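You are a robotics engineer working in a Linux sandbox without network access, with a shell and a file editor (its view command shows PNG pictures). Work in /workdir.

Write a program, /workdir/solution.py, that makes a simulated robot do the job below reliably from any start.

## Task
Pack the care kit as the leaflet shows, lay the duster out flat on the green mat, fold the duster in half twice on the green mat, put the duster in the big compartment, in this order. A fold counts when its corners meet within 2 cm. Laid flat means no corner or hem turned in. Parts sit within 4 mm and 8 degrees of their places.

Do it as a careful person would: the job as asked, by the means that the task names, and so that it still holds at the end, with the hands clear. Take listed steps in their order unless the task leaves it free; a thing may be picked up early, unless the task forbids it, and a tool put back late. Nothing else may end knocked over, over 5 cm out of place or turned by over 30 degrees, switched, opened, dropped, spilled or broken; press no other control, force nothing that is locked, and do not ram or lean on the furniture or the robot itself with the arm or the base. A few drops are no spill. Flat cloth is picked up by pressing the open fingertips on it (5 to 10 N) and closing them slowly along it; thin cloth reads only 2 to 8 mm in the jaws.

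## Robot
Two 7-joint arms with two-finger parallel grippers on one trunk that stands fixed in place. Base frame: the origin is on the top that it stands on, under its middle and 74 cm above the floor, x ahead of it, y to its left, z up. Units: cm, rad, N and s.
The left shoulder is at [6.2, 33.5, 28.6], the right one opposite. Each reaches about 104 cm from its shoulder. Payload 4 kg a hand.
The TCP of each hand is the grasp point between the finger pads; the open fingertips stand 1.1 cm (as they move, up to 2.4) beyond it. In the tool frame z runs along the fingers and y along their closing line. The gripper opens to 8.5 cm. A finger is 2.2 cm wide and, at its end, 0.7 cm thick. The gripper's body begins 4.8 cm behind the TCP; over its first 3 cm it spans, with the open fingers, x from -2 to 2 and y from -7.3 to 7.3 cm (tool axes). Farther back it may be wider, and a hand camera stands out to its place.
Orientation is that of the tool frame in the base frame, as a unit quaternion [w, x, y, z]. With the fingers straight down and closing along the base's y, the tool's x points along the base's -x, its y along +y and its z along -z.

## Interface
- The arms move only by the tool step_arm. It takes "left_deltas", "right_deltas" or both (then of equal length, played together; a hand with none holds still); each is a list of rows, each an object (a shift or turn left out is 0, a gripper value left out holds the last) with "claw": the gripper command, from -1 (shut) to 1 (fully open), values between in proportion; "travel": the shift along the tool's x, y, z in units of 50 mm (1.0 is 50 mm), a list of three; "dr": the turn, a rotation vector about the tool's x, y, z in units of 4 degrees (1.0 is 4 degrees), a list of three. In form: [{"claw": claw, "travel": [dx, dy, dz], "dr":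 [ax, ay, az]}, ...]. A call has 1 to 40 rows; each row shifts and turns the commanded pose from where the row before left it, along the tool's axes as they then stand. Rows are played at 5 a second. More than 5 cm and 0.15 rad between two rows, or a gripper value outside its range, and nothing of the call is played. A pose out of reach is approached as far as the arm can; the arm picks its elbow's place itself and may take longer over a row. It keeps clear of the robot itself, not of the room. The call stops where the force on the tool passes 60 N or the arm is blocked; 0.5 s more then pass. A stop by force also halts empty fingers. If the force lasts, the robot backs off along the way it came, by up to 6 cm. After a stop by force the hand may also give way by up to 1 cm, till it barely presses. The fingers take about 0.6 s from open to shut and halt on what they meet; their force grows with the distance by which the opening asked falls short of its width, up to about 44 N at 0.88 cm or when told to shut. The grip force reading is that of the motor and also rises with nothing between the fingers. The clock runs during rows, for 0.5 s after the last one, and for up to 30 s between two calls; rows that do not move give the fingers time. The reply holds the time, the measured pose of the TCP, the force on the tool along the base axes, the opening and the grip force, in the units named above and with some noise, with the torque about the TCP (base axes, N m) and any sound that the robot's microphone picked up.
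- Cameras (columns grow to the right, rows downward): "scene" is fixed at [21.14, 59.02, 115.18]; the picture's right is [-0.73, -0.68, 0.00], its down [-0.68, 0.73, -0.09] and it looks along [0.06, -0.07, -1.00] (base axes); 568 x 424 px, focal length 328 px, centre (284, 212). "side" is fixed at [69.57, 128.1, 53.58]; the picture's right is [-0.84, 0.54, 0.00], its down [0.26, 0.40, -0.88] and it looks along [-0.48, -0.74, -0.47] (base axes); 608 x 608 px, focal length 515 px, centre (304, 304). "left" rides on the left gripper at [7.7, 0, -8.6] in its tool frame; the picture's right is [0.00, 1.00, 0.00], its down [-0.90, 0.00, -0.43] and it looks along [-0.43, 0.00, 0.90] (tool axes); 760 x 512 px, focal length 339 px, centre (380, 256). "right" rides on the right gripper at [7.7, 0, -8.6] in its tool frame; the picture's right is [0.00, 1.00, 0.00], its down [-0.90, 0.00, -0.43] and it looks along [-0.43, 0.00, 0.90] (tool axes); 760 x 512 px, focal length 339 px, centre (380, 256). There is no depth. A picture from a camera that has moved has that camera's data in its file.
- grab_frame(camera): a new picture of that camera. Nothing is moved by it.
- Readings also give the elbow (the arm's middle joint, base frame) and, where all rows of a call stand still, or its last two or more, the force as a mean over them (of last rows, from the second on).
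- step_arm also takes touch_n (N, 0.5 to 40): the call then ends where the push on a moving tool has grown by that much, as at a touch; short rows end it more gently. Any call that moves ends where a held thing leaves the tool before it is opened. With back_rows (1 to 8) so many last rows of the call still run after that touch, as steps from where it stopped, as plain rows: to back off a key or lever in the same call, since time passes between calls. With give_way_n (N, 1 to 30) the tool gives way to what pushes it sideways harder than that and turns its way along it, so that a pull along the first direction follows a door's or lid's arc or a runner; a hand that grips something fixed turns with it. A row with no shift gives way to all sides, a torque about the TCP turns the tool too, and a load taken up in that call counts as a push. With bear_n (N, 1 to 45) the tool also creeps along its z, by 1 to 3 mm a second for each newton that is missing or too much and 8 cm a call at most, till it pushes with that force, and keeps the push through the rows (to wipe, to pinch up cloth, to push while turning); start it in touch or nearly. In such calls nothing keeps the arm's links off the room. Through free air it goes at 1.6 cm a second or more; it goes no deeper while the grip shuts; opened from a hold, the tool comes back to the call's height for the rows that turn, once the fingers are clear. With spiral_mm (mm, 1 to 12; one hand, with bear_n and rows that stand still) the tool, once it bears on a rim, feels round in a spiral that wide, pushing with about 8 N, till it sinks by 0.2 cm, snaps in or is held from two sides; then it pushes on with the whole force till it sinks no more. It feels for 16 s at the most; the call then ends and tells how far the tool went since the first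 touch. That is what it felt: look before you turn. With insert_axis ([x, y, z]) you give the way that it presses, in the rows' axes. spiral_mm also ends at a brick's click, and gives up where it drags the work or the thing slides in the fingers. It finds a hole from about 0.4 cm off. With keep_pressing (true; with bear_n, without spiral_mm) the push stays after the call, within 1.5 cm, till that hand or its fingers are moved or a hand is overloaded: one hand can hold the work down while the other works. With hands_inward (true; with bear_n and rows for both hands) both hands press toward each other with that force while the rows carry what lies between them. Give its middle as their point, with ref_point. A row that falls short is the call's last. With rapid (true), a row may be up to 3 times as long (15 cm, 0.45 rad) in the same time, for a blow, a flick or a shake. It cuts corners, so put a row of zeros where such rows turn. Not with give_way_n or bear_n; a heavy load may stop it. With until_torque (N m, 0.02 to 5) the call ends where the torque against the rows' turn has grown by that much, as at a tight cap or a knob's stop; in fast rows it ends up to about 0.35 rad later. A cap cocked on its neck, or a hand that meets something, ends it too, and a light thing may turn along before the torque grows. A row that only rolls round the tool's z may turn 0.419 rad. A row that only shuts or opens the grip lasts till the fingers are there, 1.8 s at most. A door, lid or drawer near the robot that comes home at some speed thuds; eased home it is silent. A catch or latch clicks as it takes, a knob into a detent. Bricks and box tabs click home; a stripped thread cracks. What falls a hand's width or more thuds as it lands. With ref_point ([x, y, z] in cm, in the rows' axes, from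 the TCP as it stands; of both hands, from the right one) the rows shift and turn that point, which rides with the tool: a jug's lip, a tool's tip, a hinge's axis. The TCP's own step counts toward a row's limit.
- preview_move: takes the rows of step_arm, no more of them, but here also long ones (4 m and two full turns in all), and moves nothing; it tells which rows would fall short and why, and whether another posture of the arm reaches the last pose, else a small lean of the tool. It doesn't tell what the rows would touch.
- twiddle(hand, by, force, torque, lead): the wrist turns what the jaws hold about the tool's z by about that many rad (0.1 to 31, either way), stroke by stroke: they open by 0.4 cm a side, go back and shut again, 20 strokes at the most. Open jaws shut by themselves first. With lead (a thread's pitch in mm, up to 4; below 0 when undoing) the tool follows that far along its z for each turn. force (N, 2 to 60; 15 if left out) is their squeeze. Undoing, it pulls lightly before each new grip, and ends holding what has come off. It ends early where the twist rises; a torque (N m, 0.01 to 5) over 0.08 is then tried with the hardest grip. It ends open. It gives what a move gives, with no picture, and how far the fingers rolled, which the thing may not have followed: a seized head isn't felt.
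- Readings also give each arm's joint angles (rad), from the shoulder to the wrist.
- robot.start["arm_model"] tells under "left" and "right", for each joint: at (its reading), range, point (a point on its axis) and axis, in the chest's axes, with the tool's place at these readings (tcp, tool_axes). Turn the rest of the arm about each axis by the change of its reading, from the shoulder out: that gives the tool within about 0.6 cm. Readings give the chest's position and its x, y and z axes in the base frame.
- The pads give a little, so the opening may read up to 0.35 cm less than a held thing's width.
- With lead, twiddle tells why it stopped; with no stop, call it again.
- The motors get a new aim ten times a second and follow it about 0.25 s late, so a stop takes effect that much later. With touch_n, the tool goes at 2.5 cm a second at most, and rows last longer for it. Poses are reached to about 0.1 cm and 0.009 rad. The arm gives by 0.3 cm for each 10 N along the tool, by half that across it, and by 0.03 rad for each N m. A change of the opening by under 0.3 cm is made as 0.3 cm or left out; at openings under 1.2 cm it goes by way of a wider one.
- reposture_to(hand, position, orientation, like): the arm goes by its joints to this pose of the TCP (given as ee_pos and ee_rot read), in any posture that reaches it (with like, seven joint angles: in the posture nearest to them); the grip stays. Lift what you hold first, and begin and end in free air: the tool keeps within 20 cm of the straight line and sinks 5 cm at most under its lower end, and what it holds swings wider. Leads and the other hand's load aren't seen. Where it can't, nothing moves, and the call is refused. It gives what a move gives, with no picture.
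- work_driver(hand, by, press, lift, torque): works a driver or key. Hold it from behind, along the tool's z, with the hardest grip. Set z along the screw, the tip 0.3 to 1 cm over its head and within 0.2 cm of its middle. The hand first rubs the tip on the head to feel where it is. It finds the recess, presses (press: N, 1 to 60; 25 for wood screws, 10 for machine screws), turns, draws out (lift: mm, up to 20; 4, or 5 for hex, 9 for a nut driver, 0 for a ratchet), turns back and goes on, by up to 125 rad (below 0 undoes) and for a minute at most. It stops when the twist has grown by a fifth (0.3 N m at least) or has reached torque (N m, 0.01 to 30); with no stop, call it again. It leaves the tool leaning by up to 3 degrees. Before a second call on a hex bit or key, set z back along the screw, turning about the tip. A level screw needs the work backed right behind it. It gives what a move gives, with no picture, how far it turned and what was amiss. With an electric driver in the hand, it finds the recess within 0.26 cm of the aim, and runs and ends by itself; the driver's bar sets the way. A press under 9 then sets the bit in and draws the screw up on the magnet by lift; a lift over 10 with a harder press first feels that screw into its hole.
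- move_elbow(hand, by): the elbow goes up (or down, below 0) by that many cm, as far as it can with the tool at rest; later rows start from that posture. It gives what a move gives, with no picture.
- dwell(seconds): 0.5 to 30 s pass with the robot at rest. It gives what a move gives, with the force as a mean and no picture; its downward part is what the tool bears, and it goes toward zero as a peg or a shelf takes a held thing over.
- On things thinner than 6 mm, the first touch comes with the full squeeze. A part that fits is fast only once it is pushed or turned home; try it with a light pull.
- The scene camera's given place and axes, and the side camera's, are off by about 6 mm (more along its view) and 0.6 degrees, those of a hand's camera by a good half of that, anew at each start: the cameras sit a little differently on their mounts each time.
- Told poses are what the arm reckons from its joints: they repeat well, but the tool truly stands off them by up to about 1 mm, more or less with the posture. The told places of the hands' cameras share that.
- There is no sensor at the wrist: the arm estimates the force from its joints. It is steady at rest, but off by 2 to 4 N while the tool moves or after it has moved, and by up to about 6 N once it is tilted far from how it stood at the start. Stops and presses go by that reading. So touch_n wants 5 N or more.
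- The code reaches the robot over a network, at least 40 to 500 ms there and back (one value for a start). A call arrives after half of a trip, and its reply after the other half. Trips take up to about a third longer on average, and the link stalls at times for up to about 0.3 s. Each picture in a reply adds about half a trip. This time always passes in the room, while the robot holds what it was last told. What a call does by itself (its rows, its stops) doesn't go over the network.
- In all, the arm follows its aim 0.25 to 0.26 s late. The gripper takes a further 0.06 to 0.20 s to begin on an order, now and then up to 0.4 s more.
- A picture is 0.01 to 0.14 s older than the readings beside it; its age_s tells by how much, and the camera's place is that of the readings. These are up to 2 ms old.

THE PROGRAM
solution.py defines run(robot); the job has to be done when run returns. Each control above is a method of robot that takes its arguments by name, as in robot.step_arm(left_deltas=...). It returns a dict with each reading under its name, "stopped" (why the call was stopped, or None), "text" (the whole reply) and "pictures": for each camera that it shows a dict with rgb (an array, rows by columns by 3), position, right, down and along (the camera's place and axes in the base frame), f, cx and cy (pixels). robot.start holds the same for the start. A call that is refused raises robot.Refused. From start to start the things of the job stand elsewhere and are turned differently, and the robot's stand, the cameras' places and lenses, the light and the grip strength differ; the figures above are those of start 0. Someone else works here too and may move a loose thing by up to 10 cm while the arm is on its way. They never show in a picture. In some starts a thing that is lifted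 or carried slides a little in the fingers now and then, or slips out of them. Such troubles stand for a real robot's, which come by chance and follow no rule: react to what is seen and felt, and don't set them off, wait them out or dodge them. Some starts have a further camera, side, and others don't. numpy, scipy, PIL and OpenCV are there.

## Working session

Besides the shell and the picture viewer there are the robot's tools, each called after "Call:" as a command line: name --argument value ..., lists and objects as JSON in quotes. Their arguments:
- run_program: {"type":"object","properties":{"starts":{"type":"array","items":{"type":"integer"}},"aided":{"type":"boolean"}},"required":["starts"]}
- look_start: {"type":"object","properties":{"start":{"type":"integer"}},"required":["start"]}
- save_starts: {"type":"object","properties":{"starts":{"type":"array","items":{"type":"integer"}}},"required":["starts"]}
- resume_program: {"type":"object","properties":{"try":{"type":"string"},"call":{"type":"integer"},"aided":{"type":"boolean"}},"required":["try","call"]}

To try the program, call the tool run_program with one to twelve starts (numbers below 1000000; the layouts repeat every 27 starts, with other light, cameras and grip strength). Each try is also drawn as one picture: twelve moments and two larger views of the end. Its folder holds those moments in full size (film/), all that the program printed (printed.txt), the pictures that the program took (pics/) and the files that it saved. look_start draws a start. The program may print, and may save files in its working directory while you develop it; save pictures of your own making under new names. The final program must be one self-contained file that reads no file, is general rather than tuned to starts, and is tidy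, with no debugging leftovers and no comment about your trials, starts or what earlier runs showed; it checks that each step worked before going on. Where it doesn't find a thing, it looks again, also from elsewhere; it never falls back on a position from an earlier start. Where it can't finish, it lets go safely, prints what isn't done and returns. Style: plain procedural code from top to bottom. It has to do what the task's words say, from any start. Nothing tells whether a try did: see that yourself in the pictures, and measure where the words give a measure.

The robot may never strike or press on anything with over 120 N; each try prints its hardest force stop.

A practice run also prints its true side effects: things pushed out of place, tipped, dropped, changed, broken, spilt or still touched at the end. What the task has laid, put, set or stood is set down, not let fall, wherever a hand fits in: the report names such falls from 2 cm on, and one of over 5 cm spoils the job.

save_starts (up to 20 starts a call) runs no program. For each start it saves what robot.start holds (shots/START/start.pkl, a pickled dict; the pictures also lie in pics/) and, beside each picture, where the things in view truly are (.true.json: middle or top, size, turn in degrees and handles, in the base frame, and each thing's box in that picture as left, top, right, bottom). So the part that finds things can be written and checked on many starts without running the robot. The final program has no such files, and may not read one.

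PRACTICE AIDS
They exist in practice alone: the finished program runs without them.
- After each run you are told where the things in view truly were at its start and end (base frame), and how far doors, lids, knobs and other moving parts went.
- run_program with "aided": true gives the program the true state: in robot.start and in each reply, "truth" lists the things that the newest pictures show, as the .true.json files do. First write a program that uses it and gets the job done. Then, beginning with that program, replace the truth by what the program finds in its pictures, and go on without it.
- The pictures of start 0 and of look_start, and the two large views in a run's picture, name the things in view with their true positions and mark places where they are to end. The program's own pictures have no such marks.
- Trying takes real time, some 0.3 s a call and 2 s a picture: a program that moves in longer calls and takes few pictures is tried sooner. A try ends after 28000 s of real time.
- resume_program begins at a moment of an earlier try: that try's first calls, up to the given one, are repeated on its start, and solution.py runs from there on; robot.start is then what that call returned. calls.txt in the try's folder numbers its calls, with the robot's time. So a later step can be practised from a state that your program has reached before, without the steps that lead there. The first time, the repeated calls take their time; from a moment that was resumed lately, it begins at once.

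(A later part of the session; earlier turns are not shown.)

```bash
cd /workdir && sed -n 1,420p src/cloth.py
```

```text
# ---------------------------------------------------------------- seeing the duster
# An outline is a counter-clockwise ring of points, STEP apart. A tip is a convex corner of it.
SIDE, CELL, STEP = 29.8, 0.15, 0.25
SIGN = {"left": 1, "right": -1}


def across(v):
    return np.array([-v[1], v[0]])


def park(hand):
    fly(pose((32, -18), 22, -np.pi / 2) if hand == "right" else pose((28, 72), 28, -2.2), hand)


def overview(shift):
    """Two pictures from high over the table in front of the left arm, with the right arm out of the way."""
    park("right")
    views = []
    for spot, yaw in (((26, 18.5), -np.pi / 2), ((30, -20.5), -np.pi)):
        fly(pose(S["shoulder"]["left"][:2] + spot + shift, 35, yaw), gap=8.5)
        raise_elbows()
        views.append(picture())
    return views


def map_of(views, colour, corner, size, z):
    """The cells of the plane at height z that have the colour in every view that shows them."""
    return np.fmin.reduce([from_above(view, mask_of(view, colour), corner, size, z, CELL) for view in views]) > 0.5


def largest_patch(mask):
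    rings = cv2.findContours(np.uint8(mask), cv2.RETR_EXTERNAL, cv2.CHAIN_APPROX_NONE)[0]
    return max(rings, key=cv2.contourArea, default=np.zeros((1, 1, 2), np.int32))[:, 0, ::-1]


def find_mat():
    """Finds the middle of the green mat and the table's front edge."""
    for shift in ((0, 0), (7, 0), (4, 10)):
        views, corner = overview(shift), S["shoulder"]["left"][:2] - (20, 40)
        green, pale = [map_of(views, colour, corner, (90, 90), 0.1) for colour in ("mat", "table")]
        ring = largest_patch(cv2.morphologyEx(np.uint8(green), cv2.MORPH_OPEN, np.ones((9, 9))))
        low, high = ring.min(0), ring.max(0)
        beyond = pale[high[0] + 6:, low[1]:high[1] + 1].mean(1) < 0.5
        if np.all(np.abs((high - low) * CELL - 2 * MAT_HALF) < 2) and beyond.any():
            S["mat"], S["edge"] = corner + CELL * (low + high) / 2, corner[0] + CELL * (high[0] + 6 + beyond.argmax())
            log("MAT", S["mat"], S["edge"], truth("green mat") and truth("green mat")["top"])  # DEV
            return
    raise Unfinished("the green mat was not found")


def outline_in(views, z):
    """The outline of the duster at the height z, on the table or in the big compartment, or None."""
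    corner = np.array([0, S["mat"][1] - 56])
    size = (S["edge"] + 5, S["case"][1, 3] + CASE_SIZE[1] / 2 - corner[1])
    brown, orange, bright = [map_of(views, colour, corner, size, z) for colour in ("brown", "orange", "bright")]
    cells = corner + CELL * np.dstack(np.indices(brown.shape))
    x, y = np.moveaxis((cells - S["case"][:2, 3]) @ S["case"][:2, :2], -1, 0)
    by_case = orange & ((x > DIVIDER_X) | (y < -CASE_SIZE[1] / 2))
    mask = np.where(y > -CASE_SIZE[1] / 2 - 0.6, by_case, np.where(cells[..., 0] < S["edge"] - 0.4, brown, bright | orange))
    ring = corner + CELL * largest_patch(cv2.morphologyEx(np.uint8(mask), cv2.MORPH_OPEN, np.ones((3, 3))))
    if abs(area(ring)) < 40:
        return None
    ring = ndimage.gaussian_filter1d(ring[::int(np.sign(area(ring)))], 1.5, axis=0, mode="wrap")
    run = np.r_[0, np.cumsum(np.linalg.norm(np.diff(ring, axis=0), axis=1))]
    return np.column_stack([np.interp(np.arange(0, run[-1], STEP), run, c) for c in ring.T])


def area(ring):
    return cv2.contourArea(ring.astype(np.float32), oriented=True)


def tips_on(ring):
    """The outline's tips, each with its index, point, angle, way into the cloth and the ways of its two sides."""
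    def arm(sign, near, far):
        ways = np.roll(ring, -sign * far, 0) - np.roll(ring, -sign * near, 0)
        return np.arctan2(ways[:, 1], ways[:, 0])

    sharp = (arm(-1, 0, 10) - arm(1, 0, 10)) % (2 * np.pi)
    ahead, behind = arm(1, 3, 18), arm(-1, 3, 18)
    angle = (behind - ahead + 0.5) % (2 * np.pi) - 0.5
    peaks = np.flatnonzero((sharp == ndimage.minimum_filter1d(sharp, 21, mode="wrap")) & (sharp < 2.5))
    return [dict(k=k, at=ring[k], angle=angle[k], way=heading(ahead[k] + angle[k] / 2), ahead=heading(ahead[k]), behind=heading(behind[k]))
            for k in peaks]


def bow(ring, a, b):
    """How far the outline strays from the straight line on its way from one tip to another."""
    between = np.roll(ring, -a["k"], 0)[:(b["k"] - a["k"]) % len(ring) + 1]
    return np.abs((between - a["at"]) @ across(unit(b["at"] - a["at"]))).max()


def look_at_compartment():
    views = [view_from(compartment() + shift, 24, yaw) for shift, yaw in (((0, 3), -np.pi / 2), ((-2, -6), -np.pi))]
    case_in(views)
    return views


def look_at_duster(z, in_case):
    """The duster's outline at the height z. Looks from elsewhere while it is not seen."""
    for attempt, shift in enumerate(((0, 0), (7, 0), (4, 10), (4, -8))):
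        views = (look_at_compartment() if in_case or attempt else []) + overview(shift)
        S["last views"] = views[-2:]  # DEV
        ring = outline_in(views, z)
        if ring is not None:
            return ring
    raise Unfinished("the duster was not found")


def box_of(ring):
    """The corners of the four-sided figure that fits the outline's sides, counter-clockwise from the near right one."""
    corners = cv2.boxPoints(cv2.minAreaRect(ring.astype(np.float32))).astype(float)
    corners = corners[np.argsort(bearing((corners - corners.mean(0)).T))]
    for _ in range(2):
        lines = []
        for a, b in zip(corners, np.roll(corners, -1, 0)):
            along, off = (ring - a) @ (b - a) / np.sum((b - a) ** 2), (ring - a) @ across(unit(b - a))
            side = ring[(np.abs(along - 0.5) < 0.4) & (np.abs(off) < 4)]
            line = cv2.fitLine(np.float32(side if len(side) > 9 else [a, b]), cv2.DIST_HUBER, 0.2, 0.01, 0.01).ravel()
            lines.append(np.r_[across(line[:2]), across(line[:2]) @ line[2:]])
        corners = np.array([np.linalg.lstsq(np.array([p, q])[:, :2], [p[2], q[2]], rcond=None)[0] for p, q in zip(np.roll(lines, 1, 0), lines)])
    return corners


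def has_shape(ring, size, short, over, blunt):
    """Whether the outline is a rectangle of this size along x and y, with its sides short or over and its corners blunt by no more."""
    corners = box_of(ring)
    off = np.linalg.norm(np.roll(corners, -1, 0) - corners, axis=1) - np.tile(size, 2)
    log("shape?", size, area(ring) / np.prod(size), area(ring) / area(corners), off, distance.cdist(corners, ring).min(1))  # DEV
    return -short < off.min() and off.max() < over and distance.cdist(corners, ring).min(1).max() < blunt and area(ring) > 0.96 * area(corners)


def compartment():
    return carried(S["case"], np.r_[COMPARTMENT, 0])[:2]


def put_in(ring):
    return np.abs((ring - compartment()) @ S["case"][:2, :2]).max() < 9.4


# ---------------------------------------------------------------- handling the duster

def surface(point):
    return MAT_Z if np.all(np.abs(point - S["mat"]) < MAT_HALF) else ground_at(np.r_[point, 0])


def upright_at(point, z, yaw):
    return pose(point, z + TIP, yaw)


def low_pose(hand, point, z, yaw, beside, slack):
    """The easiest pose with both shut fingertips at the point and the height z, within about the slack of the yaw; its cost first."""
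    swing, lean = [a.ravel() for a in np.meshgrid(np.linspace(-1.2, 1.2, 17), np.linspace(-0.75, 0.75, 21))]
    way = heading(yaw + swing).T
    back = TIP * np.sin(lean) - np.clip(lean * 2, -0.5, 0.5)
    poses = np.column_stack([point - way * back[:, None], z + TIP * np.cos(lean) + 1.1 * np.abs(np.sin(lean)), yaw + swing, way * lean[:, None]])
    cost = 3 * strain(hand, poses, beside) + 3 * np.abs(lean) + 0.5 * np.abs(swing) + 4 * np.maximum(0, np.abs(swing) - slack)
    return cost.min(), poses[cost.argmin()]


def tipped(point, z, yaw, lean):
    """The pose with the shut fingertips at the point and the height z."""
    p = pose((0, 0), 0, yaw, lean)
    p[:3] = np.r_[point, z] - tips_of(p)
    return p


def scooping(point, z, yaw, lean, gap):
    """The pose, leaned along the closing line, with the lower fingertip at the point and the height z."""
    p = pose(point, z, yaw, lean)
    R = axes(p)
    p[:3] += gap / 2 * R[:, 1] * np.sign(R[2, 1]) - fingertips(gap) * R[:, 2]
    return p


def held():
    return [hand for hand in HANDS if 0.12 < opening(hand) < 2]


def come_down(poses, gap):
    """Brings the hands over the poses and down to them. Tells whether they got there."""
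    for hand in sorted(poses):
        fly(raised(poses[hand], 10), hand, gap=gap)
    raise_elbows()
    return all(move({h: [raised(p, z) for z in heights] for h, p in poses.items()}) for heights in ((10, 5), (3, 1.5, 0.6, 0)))


def pinch(poses, gap):
    """Presses the open fingertips on the cloth, shuts them at the poses and lifts a little. Returns the hands that hold cloth."""
    gaps = gap * np.r_[1, np.linspace(1, 0, 7), 0, 0]
    paths = {h: [p + np.r_[(TIP - fingertips(g)) * axes(p)[:, 2], 0, 0, 0] for g in gaps] for h, p in poses.items()}
    if not come_down({h: raised(path[0], 0.2) for h, path in paths.items()}, gap):
        return []
    if not move(paths, gap=gaps, bear_n=7):
        grip(poses, 0)
    log("pinched", {h: (opening(h), force(h)[2], measured(h)[2] - poses[h][2]) for h in poses})  # DEV
    move({h: [raised(p, 2.5)] for h, p in poses.items()}, step=1)
    S["aim"].update({h: measured(h) for h in poses})
    rel("lifted")  # DEV
    return held()


def let_go(hands, gap=3.0, sweeps=None):
    """Opens the fingers, sweeps the loose flap outward with them, draws them off along themselves and lifts the hands."""
    grip(hands, gap)
    if sweeps:
        move({h: [shifted(S["aim"][h], sweeps[h])] for h in hands}, step=1)
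    back = {h: S["aim"][h] - np.r_[4 * axes(S["aim"][h])[:, 2], 0, 0, 0] for h in hands}
    glide({h: [p, raised(p, 6)] for h, p in back.items()}, step=2.5)


def set_down(hands):
    """Lowers what the hands still hold, over the free table, and lets go."""
    if held():
        spots = {h: tips_of(S["aim"][h])[:2] for h in held()}
        spots = {h: np.clip(spot, (14, -np.inf), (S["edge"] - 8, np.inf)) for h, spot in spots.items()}
        glide({h: [upright_at(spots[h], z, S["aim"][h][3]) for z in (tips_of(S["aim"][h])[2], surface(spots[h]) + 1.5)] for h in spots}, step=3)
    let_go(hands)


def span_now():
    return tips_of(S["aim"]["left"])[:2] - tips_of(S["aim"]["right"])[:2]


def stretch(most):
    """Moves the hands apart until the cloth between them is taut, by so much at most. Returns a span that leaves it a little slack."""
    before = span_now()  # DEV
    move({h: [shifted(S["aim"][h], (0, SIGN[h] * most / 2))] for h in HANDS}, step=0.4, touch_n=6)
    log("stretched", np.linalg.norm(before), np.linalg.norm(span_now()), {h: (force(h), opening(h)) for h in HANDS}, S["reply"]["stopped"])  # DEV
    return np.linalg.norm(span_now()) - 1


# ---------------------------------------------------------------- opening the duster out
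# What trails last when hanging cloth is drawn onto the table is a corner. With one corner held and any other spot, it is the next corner.

def easy_yaw(yaw):
    return np.clip(yaw, -4.0, -0.6)


def trail(hand):
    """Lets the duster hang from one hand and draws it down along the table, toward that hand's side. Tells whether that went well."""
    let_go([other(hand)])
    park(other(hand))
    now, way = S["aim"][hand], ((-19, 38), (-16, 32), (-5, 17), (14, 3), (20, 1.5))
    path = [upright_at((29, min(S["mat"][1] - 14, 29) + SIGN[hand] * y), z, easy_yaw(now[3])) for y, z in way]
    return glide({hand: [upright_at(np.minimum(now[:2], (S["edge"] - 8, np.inf)), max(now[2], 24), now[3])] + path}, step=3.5)


def spread():
    """Lets the duster hang taut between the hands and draws it over the table's front edge toward the robot. Tells whether both held on."""
    line, middle = span_now(), np.mean([tips_of(S["aim"][h])[:2] for h in HANDS], axis=0)
    span, turn, edge = np.linalg.norm(line), wrap(np.pi / 2 - bearing(line)), S["edge"]
    hang, yaws = np.array([edge - 9, S["mat"][1] - 13]), {h: (S["aim"][h][3], easy_yaw(S["aim"][h][3] + turn)) for h in HANDS}
    if not glide({h: [upright_at(middle + t * (hang - middle) + SIGN[h] * span / 2 * heading(bearing(line) + t * turn), z, np.interp(t, (0, 1), yaws[h]))
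                      for t, z in ((0, 12), (0.25, 22), (0.5, 28), (0.75, 31), (1, 32))] for h in HANDS}):
        return False
    span = stretch(38 - span)
    dus("hanging")  # DEV
    right = np.array([max(14, edge - 29.5), min(S["mat"][1] + 1 - span, 21)])
    ends, way = {"right": right, "left": right + (0, span)}, ((edge - 9, 32), (edge + 2, 32), (edge + 1, 20), (edge - 9, 9), (22, 3))
    last = {"left": raised(S["aim"]["left"], 99)}
    for hand in ("right", "left"):
        last[hand] = low_pose(hand, ends[hand], 1.5, yaws[hand][1], raised(last[other(hand)], 6), 0.6)[1]
    return len(held()) == 2 and glide({h: [upright_at((x, ends[h][1]), z, last[h][3]) for x, z in way] + [last[h]] for h in HANDS}, step=3)


def pinch_point(ring, tip, side):
    """A point beside one side of the tip, deep enough to keep the pinch's crease away from a corner, and off the table's edge."""
    points = tip["at"] + 6 * heading(bearing(side) + np.linspace(0.5, 1.3, 9) * wrap(bearing(tip["way"]) - bearing(side))).T
    point = max(points, key=lambda point: min(2.1, cv2.pointPolygonTest(np.float32(ring), tuple(point), True)))
    return np.minimum(point, (S["edge"] - 3.5, np.inf))


def plan_pinch(hand, ring, trailing, misses):
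    """The pose for pinching behind a tip that is sharp, easy to reach and far along the trailing way; or None.

    The pinch is on the tip's side that does not lead to the other hand, so that the cloth will hang at its full width.
    """
    beside, best = S["aim"][other(hand)], (np.inf, None)
    for tip, name in itertools.product(tips_on(ring), ("ahead", "behind")):
        point = pinch_point(ring, tip, tip[name]) + np.random.uniform(-0.7, 0.7, 2) * min(misses, 1)
        line = SIGN[hand] * (point - tips_of(beside)[:2]) if held() else np.array([0, 20])
        turn, inward = wrap(np.pi / 2 - bearing(line)), tip[name] @ unit(tips_of(beside)[:2] - tip["at"])
        for yaw in wrap(bearing(tip[name]) - np.pi / 2, np.pi) + np.arange(-2, 2) * np.pi:
            hard, p = low_pose(hand, point, surface(point), yaw, beside, 0.3)
            cost = (0.5 * hard + abs(easy_yaw(p[3] + turn) - p[3] - turn) + 3 * max(tip["angle"], 1.4) - tip["at"] @ trailing
                    + (max(0, np.linalg.norm(line) - 27) + 5 * inward) * trailing[0])
            if cost < best[0] and abs(turn) < 2.3 and np.linalg.norm(line) > 12 and strain(hand, p[None], beside)[0] < 1:
                best = cost, p
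                S["chosen"] = {hand: tip}; S["spot"] = p  # DEV
    return best[1]


def look_beside(hand):
    """The free hand lets go and looks, while the other one holds on. Returns the outline, or None."""
    let_go([hand])
    if not fly(pose((33, S["mat"][1] + 10), 35, -np.pi / 2) if hand == "left" else pose((38, S["mat"][1] - 23), 35, -np.pi), hand, gap=8.5):
        return None
    raise_elbows()
    views = [picture(hand)]
    S["last views"] = views * 2  # DEV
    return outline_in(views, 0.4)


def open_out(ring):
    """Hand over hand: one hand keeps its hold while the other takes the corner that trails, until a whole hem lies on the far side."""
    hand, trailing, misses, spreads = "left", np.zeros(2), 0, 0
    for _ in range(14):
        p = plan_pinch(hand, ring, trailing, misses) if spreads < 3 else None
        show(hand if p is not None else "none", ring, tips_on(ring), S.get("chosen"))  # DEV
        if p is not None:
            misses = 0 if hand in pinch({hand: p}, 4 + 0.7 * min(misses, 3)) else misses + 1
        if len(held()) == 2 and spread():
            trailing, spreads = np.array([1, 0]), spreads + 1
            hand = hand if opening(hand) > max(0.38, opening(other(hand))) else other(hand)
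        elif not held() or p is None and not spreads or misses > 3:
            break
        elif p is None or not misses:
            hand = other(held()[0])
            trailing, misses, spreads = np.array([0, SIGN[hand]]), 0, 0
            if not trail(other(hand)):
                break
            dus("trailed")  # DEV
        ring = look_beside(hand)
        seen(ring, 0, False)  # DEV
        if ring is None or far_hem(ring, 0):
            break
    set_down(HANDS)


# ---------------------------------------------------------------- laying the duster flat
# A pinch creases the cloth, and a creased corner stays turned in. So the corners are slid over the table's edge and taken by their faces.

def far_hem(ring, slack):
    """The tips at the ends of a whole hem on the duster's far side, for each hand; or None. Slack, from 0 to 1, makes the test milder."""
    for a, b in itertools.permutations(tips_on(ring), 2):
        line = b["at"] - a["at"]
        square = all(1.2 - 0.1 * slack < tip["angle"] < 1.85 + 0.15 * slack for tip in (a, b))
        whole = 25.3 - 0.8 * slack < np.linalg.norm(line) < 31.5 and bow(ring, a, b) < 3.3 + 0.7 * slack
        if square and whole and unit(line)[1] > 0.75 - 0.05 * slack and area(ring) > 0.42 * SIDE ** 2:
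            S["chosen"] = {"right": a, "left": b}  # DEV
            return {"right": a, "left": b}
    return None


def slide(starts, goals, turns):
    """Both hands press on the duster at their starts and slide it to their goals, each turning by so much."""
    shares = np.r_[0, 0, 0, np.linspace(0, 1, 2 + int(max(np.linalg.norm(goals[h] - starts[h]) for h in HANDS) / 0.8))]
    spots = {h: starts[h] + shares[:, None] * (goals[h] - starts[h]) for h in HANDS}
    marks = [both_eased({h: upright_at(spots[h][k], surface(spots[h][k]) + 0.3, (t - 1) * turns[h] - np.pi / 2) for h in HANDS})
             for k, t in enumerate(shares)]
    if come_down(marks[0], 0):
        move({h: [mark[h] for mark in marks] for h in HANDS}, step=1.2, bear_n=8)
    dus("slid")  # DEV
    glide({h: [raised(S["aim"][h], 9)] for h in HANDS}, step=3)


def slide_hem(hem, beyond):
    """Slides the hem's corners to so far beyond the table's front edge and draws it straight."""
    starts = {h: tip["at"] + 6.4 * tip["way"] for h, tip in hem.items()}
    y = np.clip(np.mean(list(starts.values()), axis=0)[1], 30, 38)
    slide(starts, {h: np.array([S["edge"] + beyond - 4.5, y + 10.1 * SIGN[h]]) for h in HANDS},
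          {h: np.clip(wrap(bearing((-1, -SIGN[h])) - bearing(hem[h]["way"])), -0.9, 0.9) for h in HANDS})


def at_edge(hand, y, z, gap):
    """The pose that points along the table's front edge, with the lower fingertip just off it at this y and z."""
    back = SIGN[hand] * (np.pi / 2 - 0.25)
    return scooping((S["edge"] + 1.7, y), z, back - np.pi / 2, -1.05 * heading(back), gap)


def take_corners(ring, width):
    """Each hand comes from its side and shuts on the corner that hangs over the table's edge. Tells whether both hold."""
    rim = ring[np.abs(ring[:, 0] - S["edge"] + 0.5) < 1, 1]
    log("rim", rim.min(initial=99), rim.max(initial=0))  # DEV
    if not len(rim) or not 0.8 < np.ptp(rim) / width < 1.15:
        return False
    sides, gaps = {"right": rim.min(), "left": rim.max()}, np.r_[np.linspace(8.5, 0, 10), 0, 0]
    outside = {h: at_edge(h, sides[h] + 2.5 * SIGN[h], -5, 8.5) for h in HANDS}
    for hand in HANDS:
        fly(raised(outside[hand], 14), hand, gap=8.5)
    raise_elbows()
    if move({h: [outside[h], shifted(outside[h], (0, -4.3 * SIGN[h]))] for h in HANDS}, step=1.5):
        move({h: [at_edge(h, sides[h] - 1.8 * SIGN[h], 0.2 - 5.2 * gap / 8.5, gap) for gap in gaps] for h in HANDS}, gap=gaps)
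    rel("corners")  # DEV
    if len(held()) < 2:
        let_go(HANDS)
    return len(held()) == 2


def rolled(hand, point, z, roll, lean):
    """The pose of a hand that holds a corner from its side, turned over by the share roll, from 0 to 1."""
    return tipped(point, z, (SIGN[hand] * (0.5 - roll) - 0.5) * np.pi, (0, -SIGN[hand] * lean))


def turn_over():
    """Lifts the duster by its far corners, lets it hang and draws it over the table's edge onto the mat. Tells whether both held on."""
    move({h: [raised(S["aim"][h], 4)] for h in HANDS}, step=1.5)
    span, edge, y = stretch(6), S["edge"], min(S["mat"][1] - 2.5, 43.5)

    def at(hand, x, y, z, roll, lean):
        return rolled(hand, (x, y + SIGN[hand] * span / 2), z, roll, lean)

    ends = np.array(list(itertools.product(np.arange(12, 20, 0.5), (0.9, 1.0, 1.08))))
    hard = strain("right", np.array([at("right", x, y, 1.8, 0.95, lean) for x, lean in ends]), S["aim"]["left"])
    end, lean = ends[np.argmin(hard + 0.3 * ends[:, 0] + 0.1 * ends[:, 1])]
    log("turn over", span, end, lean, hard.min())  # DEV
    way = [(edge - 1, tips_of(S["aim"]["left"])[1] - span / 2, 12, 0.2, 1), (edge - 4, y, 24, 0.4, 0.95), (edge - 4, y, 32, 0.5, 0.9),
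           (edge + 3, y, 31, 0.5, 0.9), (edge + 1, y, 20, 0.5, 0.9), (edge - 9, y, 9, 0.7, 0.8)]
    paths = {h: [at(h, *mark) for mark in way + [(end + 9, y, 4, 0.9, lean), (end, y, 1.8, 0.95, lean)]] for h, lean in zip(HANDS, (0.3, lean))}
    return len(held()) == 2 and glide(paths, step=3)


def lay_flat(hem):
    """Lays the duster out by its far hem. What hangs over the table's edge cannot be seen, so it is drawn back first."""
    for _ in range(3):
        if hem and max(tip["at"][0] for tip in hem.values()) > S["edge"] - 0.7:
            slide_hem(hem, -6)
            hem = far_hem(look_at_duster(0.3, False), 1)
        elif hem:
```

```bash
cd /workdir && sed -n 420,604p src/cloth.py; cat dev/e29.py; cat dev/bench.py; cat dev/build.sh
```

```text
        elif hem:
            slide_hem(hem, 2.5)
            ring = look_at_duster(0.2, False)
            show("slid", ring, tips_on(ring))  # DEV
            if take_corners(ring, SIDE):
                if turn_over():
                    dus("laid")  # DEV
                    let_go(HANDS, 2.5)
                else:
                    if held():
                        trail(held()[0])
                    set_down(HANDS)
            return


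def short_spots(ring):
    """The points of the outline at which the duster measures less than its width, each with its way outward."""
    corners = box_of(ring)
    along, spots = unit(corners[1] + corners[2] - corners[0] - corners[3]), []
    for way, station in itertools.product((along, across(along)), (-13.2, -6.5, 0, 6.5, 13.2)):
        chord = ring[np.abs((ring - corners.mean(0)) @ across(way) - station) < 0.3]
        if len(chord) and np.ptp(chord @ way) < SIDE - 1.2:
            ends = [(np.max(ring @ out) - np.max(chord @ out), chord[np.argmax(chord @ out)], out) for out in (way, -way)]
            spots += [(point, out) for short, point, out in ends if short > max(ends[0][0], ends[1][0]) - 0.4]
    return [(point, out) for point, out in spots if point[0] < S["edge"] - 1.5]


def smooth(ring):
    """Strokes outward over the hem where it has rolled in, and presses it down."""
    spots = short_spots(ring)
    for hand in HANDS:
        own = [(point, out) for point, out in spots if (point[1] > 37) == (hand == "left")]
        if own:
            park(other(hand))
        for point, out in own:
            path = [both_eased({hand: upright_at(point + x * out, MAT_Z + z, -np.pi / 2)})[hand] for x, z in ((-5, 0.8), (-1.5, 0.8), (0.3, 0.6), (0.3, 0.3))]
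            if come_down({hand: path[0]}, 0) and move({hand: path[1:]}, step=0.8):
                move({hand: path[-1:] * 3}, bear_n=7)
            glide({hand: [raised(S["aim"][hand], 10)]})
            dus("smoothed %s %s" % (point.round(), out.round()))  # DEV


def off_mat(corners):
    """The shift that brings the flat duster onto the mat, as far as the left arm's column allows."""
    low, high = corners.min(0), corners.max(0)
    least = np.maximum(S["mat"] - MAT_HALF, (S["shoulder"]["left"][0] + 5.3, 0))
    return np.maximum(least - low, np.minimum(0, S["mat"] + MAT_HALF - high))


def slide_onto_mat(corners):
    """Slides the flat duster by two spots behind its near hem."""
    line = unit(corners[3] - corners[0])
    start = (corners[0] + corners[3]) / 2 - 7 * across(line)
    goal = corners.mean(0) + off_mat(corners.mean(0) + SIDE / 2 * np.array([(-1, -1), (1, 1)])) + (7 - SIDE / 2, 0)
    slide({h: start + 9 * SIGN[h] * line for h in HANDS}, {h: goal + (0, 9 * SIGN[h]) for h in HANDS},
          dict.fromkeys(HANDS, np.pi / 2 - bearing(line)))


# ---------------------------------------------------------------- folding

def side_tip(corners, k):
    """The middle of the side that follows the corner k, and the way into the cloth from there."""
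    a, b = corners[k], corners[(k + 1) % 4]
    return (a + b) / 2, across(unit(b - a))


def first_fold(corners):
    """Both hands lift the duster by the ends of its middle line and lay the two hanging halves down together on the mat.

    Then they turn the strip, closed side to the right, and lay it with one end over the table's edge, ready for the second fold.
    """
    right, left = [far + unit(near - far) * (SIDE + np.linalg.norm(near - far)) / 4 for near, far in (corners[:2], corners[:1:-1])]
    way, half, gap = unit(left - right), np.linalg.norm(left - right) / 2 - 1.4, 5.0
    drop = (SIDE - gap) / 2
    poses = {"left": low_pose("left", left - 1.4 * way, MAT_Z, bearing(-way) - np.pi, S["aim"]["right"], 0)[1]}
    poses["right"] = low_pose("right", right + 1.4 * way, MAT_Z, bearing(-way), poses["left"], 0)[1]

    def lay(hand, hems, turn, forward):
        line, yaw = SIGN[hand] * half * heading(np.pi / 2 + turn), turn - np.pi * (1 + SIGN[hand] / 2)
        marks = (-3, drop + 3, 0), (-1, drop - 1, 0.1), (0.45 * drop, 0.62 * drop, 0.3), (0.8 * drop, 0.25 * drop + 0.5, 0.5), (drop, 1.3, 0.6)
        return [tipped(hems + line + x * forward, z, yaw, -lean * forward) for x, z, lean in marks]

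    on_mat, by_edge = S["mat"] + (2.3, -2), np.array([S["edge"] + 2.7 - SIDE / 2, S["mat"][1] - 1.5])
    paths = {}
    for hand in HANDS:
        first = lay(hand, on_mat, 0, np.array([1, 0]))
        turning = [lay(hand, on_mat + t * (by_edge - on_mat), t * np.pi / 2, heading(-t * np.pi / 2))[0] for t in (0, 0.25, 0.5, 0.75)]
        paths[hand] = [raised(poses[hand], drop + 3)] + first, first[-2:0:-1] + turning + lay(hand, by_edge, np.pi / 2, np.array([0, -1]))
    if len(pinch(poses, gap)) == 2 and all(glide({h: paths[h][k] for h in HANDS}, step=2.5) for k in (0, 1)):
        dus("laid")  # DEV
        let_go(HANDS, 2.5, {h: (0, -2) for h in HANDS})
    else:
        set_down(HANDS)


def second_fold(ring):
    """Both hands take the strip's end that hangs over the table's edge, and turn it over onto the near end."""
    corners = box_of(ring)
    along = unit(corners[1] - corners[0])
    if not take_corners(ring, SIDE / 2):
        return
    paths = {}
    for hand in HANDS:
        start = tips_of(S["aim"][hand])[:2]
        shift = (SIDE - 2 * (start - corners[0]) @ along) * along
        paths[hand] = [rolled(hand, start + t * shift, z, roll, 1.05) for t, z, roll in
                       ((0, 3, 0.1), (0.15, 7, 0.25), (0.4, 9.5, 0.45), (0.65, 8.5, 0.65), (0.87, 5, 0.82), (1, 2, 0.93))]
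    if glide(paths, step=2):
        dus("held")  # DEV
        let_go(HANDS, 2.2)
    else:
        set_down(HANDS)


def put_away(corners, spine):
    """The left hand grips the standing loop of the last fold, on the side that faces about toward the angle spine.

    It draws the duster over the wall into the big compartment. Returns the angle toward which that side then faces.
    """
    start, way = min((side_tip(corners, k) for k in range(4)), key=lambda side: side[1] @ heading(spine))
    spine, point, middle, gaps = bearing(-way), start + 0.8 * way, compartment(), 3.5 * np.r_[1, np.linspace(1, 0, 8), 0, 0]

    def at(spot, lean, gap):
        return scooping(spot, surface(start) + 0.7 * np.sin(lean) + 0.05, spine - np.pi / 2, lean * way, gap)

    lean = max((0.8, 0.6, 0.4, 0.2), key=lambda lean: min(0.2, room_for(at(start - 1.5 * way, lean, gaps[0]), gaps[0], obstacles(None))))
    marks = [(point - 0.5 * way, surface(start) + 2.3, 0), (point - 1.5 * way + (0, 3), 3.8, 0.3), (point - 0.5 * way + (0, 8), 4.8, 0.7)]
    marks = [mark for k, mark in enumerate(marks) if k == 0 or mark[0][1] < middle[1] - 8]
    marks += [(middle + (0, y), z, 1) for y, z in ((-19, 6), (-6, 6), (1, 4.5)) if middle[1] + y > marks[-1][0][1] + 2] + [(middle + (0, 5.7), 2.3, 1)]
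    turns = [spine + t * (np.pi / 2 - spine) for _, _, t in marks]
    path = [tipped(spot, z, turn - np.pi / 2, -min(lean, 0.8 - 0.3 * t) * heading(turn)) for (spot, z, t), turn in zip(marks, turns)]
    if come_down({"left": at(start - 1.5 * way, lean, gaps[0])}, gaps[0]) and move({"left": [at(point, lean, gaps[0])]}, step=0.5):
        move({"left": [at(point, lean, gap) for gap in gaps]}, gap=gaps)
        dus("scooped"); rel("scooped")  # DEV
    if held() and glide({"left": path}, step=1.8):
        dus("put")  # DEV
        let_go(["left"], 2.4)
    else:
        set_down(["left"])
    return S["aim"]["left"][3] + np.pi / 2


def duster_job():
    """Takes the next step that the duster's look calls for, until it lies folded twice in the big compartment."""
    folds, spine, taken, steps = 0, 0, False, []
    while steps.count(open_out) < 10:
        ring = look_at_duster(0.4 + 0.3 * folds, taken)
        corners = box_of(ring)
        seen(ring, folds, taken)  # DEV
        tried = steps[::-1].index(open_out) if open_out in steps else len(steps)
        tries = collections.Counter(steps[len(steps) - tried:])
        flat, off = has_shape(ring, (SIDE, SIDE), 1.5, 1.2, 1.1), np.abs(off_mat(corners)).max()
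        packet = folds == 2 and has_shape(ring, (SIDE / 2, SIDE / 2), 2.5, 1.3, 2)
        if packet and put_in(ring):
            show("done", ring)  # DEV
            return
        if packet and tries[put_away] < 4:
            show("put", ring)  # DEV
            look_at_compartment()
            spine, taken, step = put_away(corners, spine), True, put_away
        elif folds and has_shape(ring, (SIDE, SIDE / 2), 2.5, 1.0, 2) and tries[second_fold] < 3:
            show("fold2", ring)  # DEV
            second_fold(ring)
            folds, spine, step = 2, 0, second_fold
        elif flat and (off < 1.5 or tries[slide_onto_mat] > 1 and off < 4) and tries[first_fold] < 3:
            show("fold1", ring)  # DEV
            first_fold(corners)
            folds, step = 1, first_fold
        elif flat and off < 6 and tries[slide_onto_mat] < 2:
            show("slide", ring)  # DEV
            slide_onto_mat(corners)
            step = slide_onto_mat
        elif not flat and area(ring) > 0.85 * SIDE ** 2 and steps[-1:] != [smooth] and short_spots(ring):
            show("smooth", ring)  # DEV
            smooth(ring)
            folds, step = 0, smooth
        elif far_hem(ring, 1) and tries[lay_flat] < (3 if area(ring) > 0.7 * SIDE ** 2 else not folds):
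            show("hem", ring, tips_on(ring), S["chosen"])  # DEV
            lay_flat(far_hem(ring, 1))
            folds, taken, step = 0, False, lay_flat
        else:
            open_out(ring)
            folds, taken, step = 0, False, open_out
        steps.append(step)
    raise Unfinished("the duster is not folded twice and in the big compartment")
VARS=[dict(lean=0.5,d=2.2,gap=4.4),dict(lean=0.8,d=2.2,gap=5.2),dict(lean=0.25,d=2.5,gap=4.2),dict(lean=0.5,d=3.0,gap=5.2)]
def put_away(corners, spine):
    v=S["v"]
    start, way = min((side_tip(corners, k) for k in range(4)), key=lambda side: side[1] @ heading(spine))
    spine, point, middle, lean = bearing(-way), start + v["d"] * way, compartment(), v["lean"]
    gaps = v["gap"] * np.r_[1, np.linspace(1, 0, 10), 0, 0]
    closing=[scooping(point - max(gap,0.8) * np.cos(lean) * way, surface(start) + 0.7 * np.sin(lean) + 0.05+0.3*max(0,1-gap/2), spine - np.pi / 2, lean * way, max(gap,0.8)) for gap in gaps]
    log("strain",strain("left",np.array(closing),S["aim"]["right"]))
    marks = [(point - 0.5 * way, surface(start) + 2.3, 0), (point - 1.5 * way + (0, 3), 3.8, 0.3), (point - 0.5 * way + (0, 8), 4.8, 0.7)]
    marks = [mark for k, mark in enumerate(marks) if k == 0 or mark[0][1] < middle[1] - 8]
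    marks += [(middle + (0, y), z, 1) for y, z in ((-19, 6), (-6, 6), (0, 4.5)) if middle[1] + y > marks[-1][0][1] + 2] + [(middle + (0, 6.5-v["d"]), 2.3, 1)]
    turns = [spine + t * (np.pi / 2 - spine) for _, _, t in marks]
    path = [tipped(spot, z, turn - np.pi / 2, -np.interp(t,(0,1),(lean,0.7)) * heading(turn)) for (spot, z, t), turn in zip(marks, turns)]
    if come_down({"left": closing[0]}, gaps[0]):
        dus("down"); snap("left")
        move({"left": closing}, gap=gaps)
        dus("scooped"); rel("scooped"); snap("left")
    if held() and glide({"left": path}, step=1.8):
        dus("put"); rel("put")
        let_go(["left"], 2.4); dus("released")
    else:
        set_down(["left"])
def run(robot):
    v=bench(robot,BASE); S["parts"]={}
    import pickle
    ring=[s for s in states(BASE) if s["call"]<=CALL][-1]["ring"]; c=box_of(ring); log("box",c)
    put_away(c,0)
    views=look_at_compartment(); ring=outline_in(views,1.0); seen(ring,2,True); has_shape(ring,(SIDE/2,SIDE/2),2,1.6,2.2); log("in",put_in(ring))
def states(d):
    import pickle
    out=[]
    with open(f'/workdir/runs/{d}/states.pkl','rb') as f:
        while True:
            try: out.append(pickle.load(f))
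            except EOFError: return out
BASE,CALL="058_start69",113
import os
def ticket():
    for k in range(999):
        try: os.mkdir(f"/tmp/bench/{k}"); return k
        except FileExistsError: pass
def bench(robot,run):
    import pickle,glob
    begin(Counted(robot))
    d=pickle.load(open(sorted(glob.glob(f"/workdir/runs/{run}/k*.pkl"))[-1],"rb")); S.update(mount=d["mount"],white=d["white"],mat=d["mat"],edge=d["edge"],case=d["case"])
    v=S["v"]=VARS[ticket()%len(VARS)]; log("VARIANT",v); dus("start"); return v
def true_box():
    c=true_corners()[:,:2]; k=np.argsort(bearing((c-c.mean(0)).T)); return c[k],k
def err(tag,pairs):
    c=true_corners(); log("ERR",tag,[np.r_[(c[a]-c[b])[:2],c[a][2],c[b][2]] for a,b in pairs],"open",truth("duster")["lies_open"],"top",truth("duster")["top_z"])
#!/bin/bash
# usage: build.sh experiment.py
cd /workdir; (for f in head motion see kit pack cloth main; do cat src/$f.py; echo; done; cat dev/common.py "$@") > solution.py; python3 -c "import solution"
```

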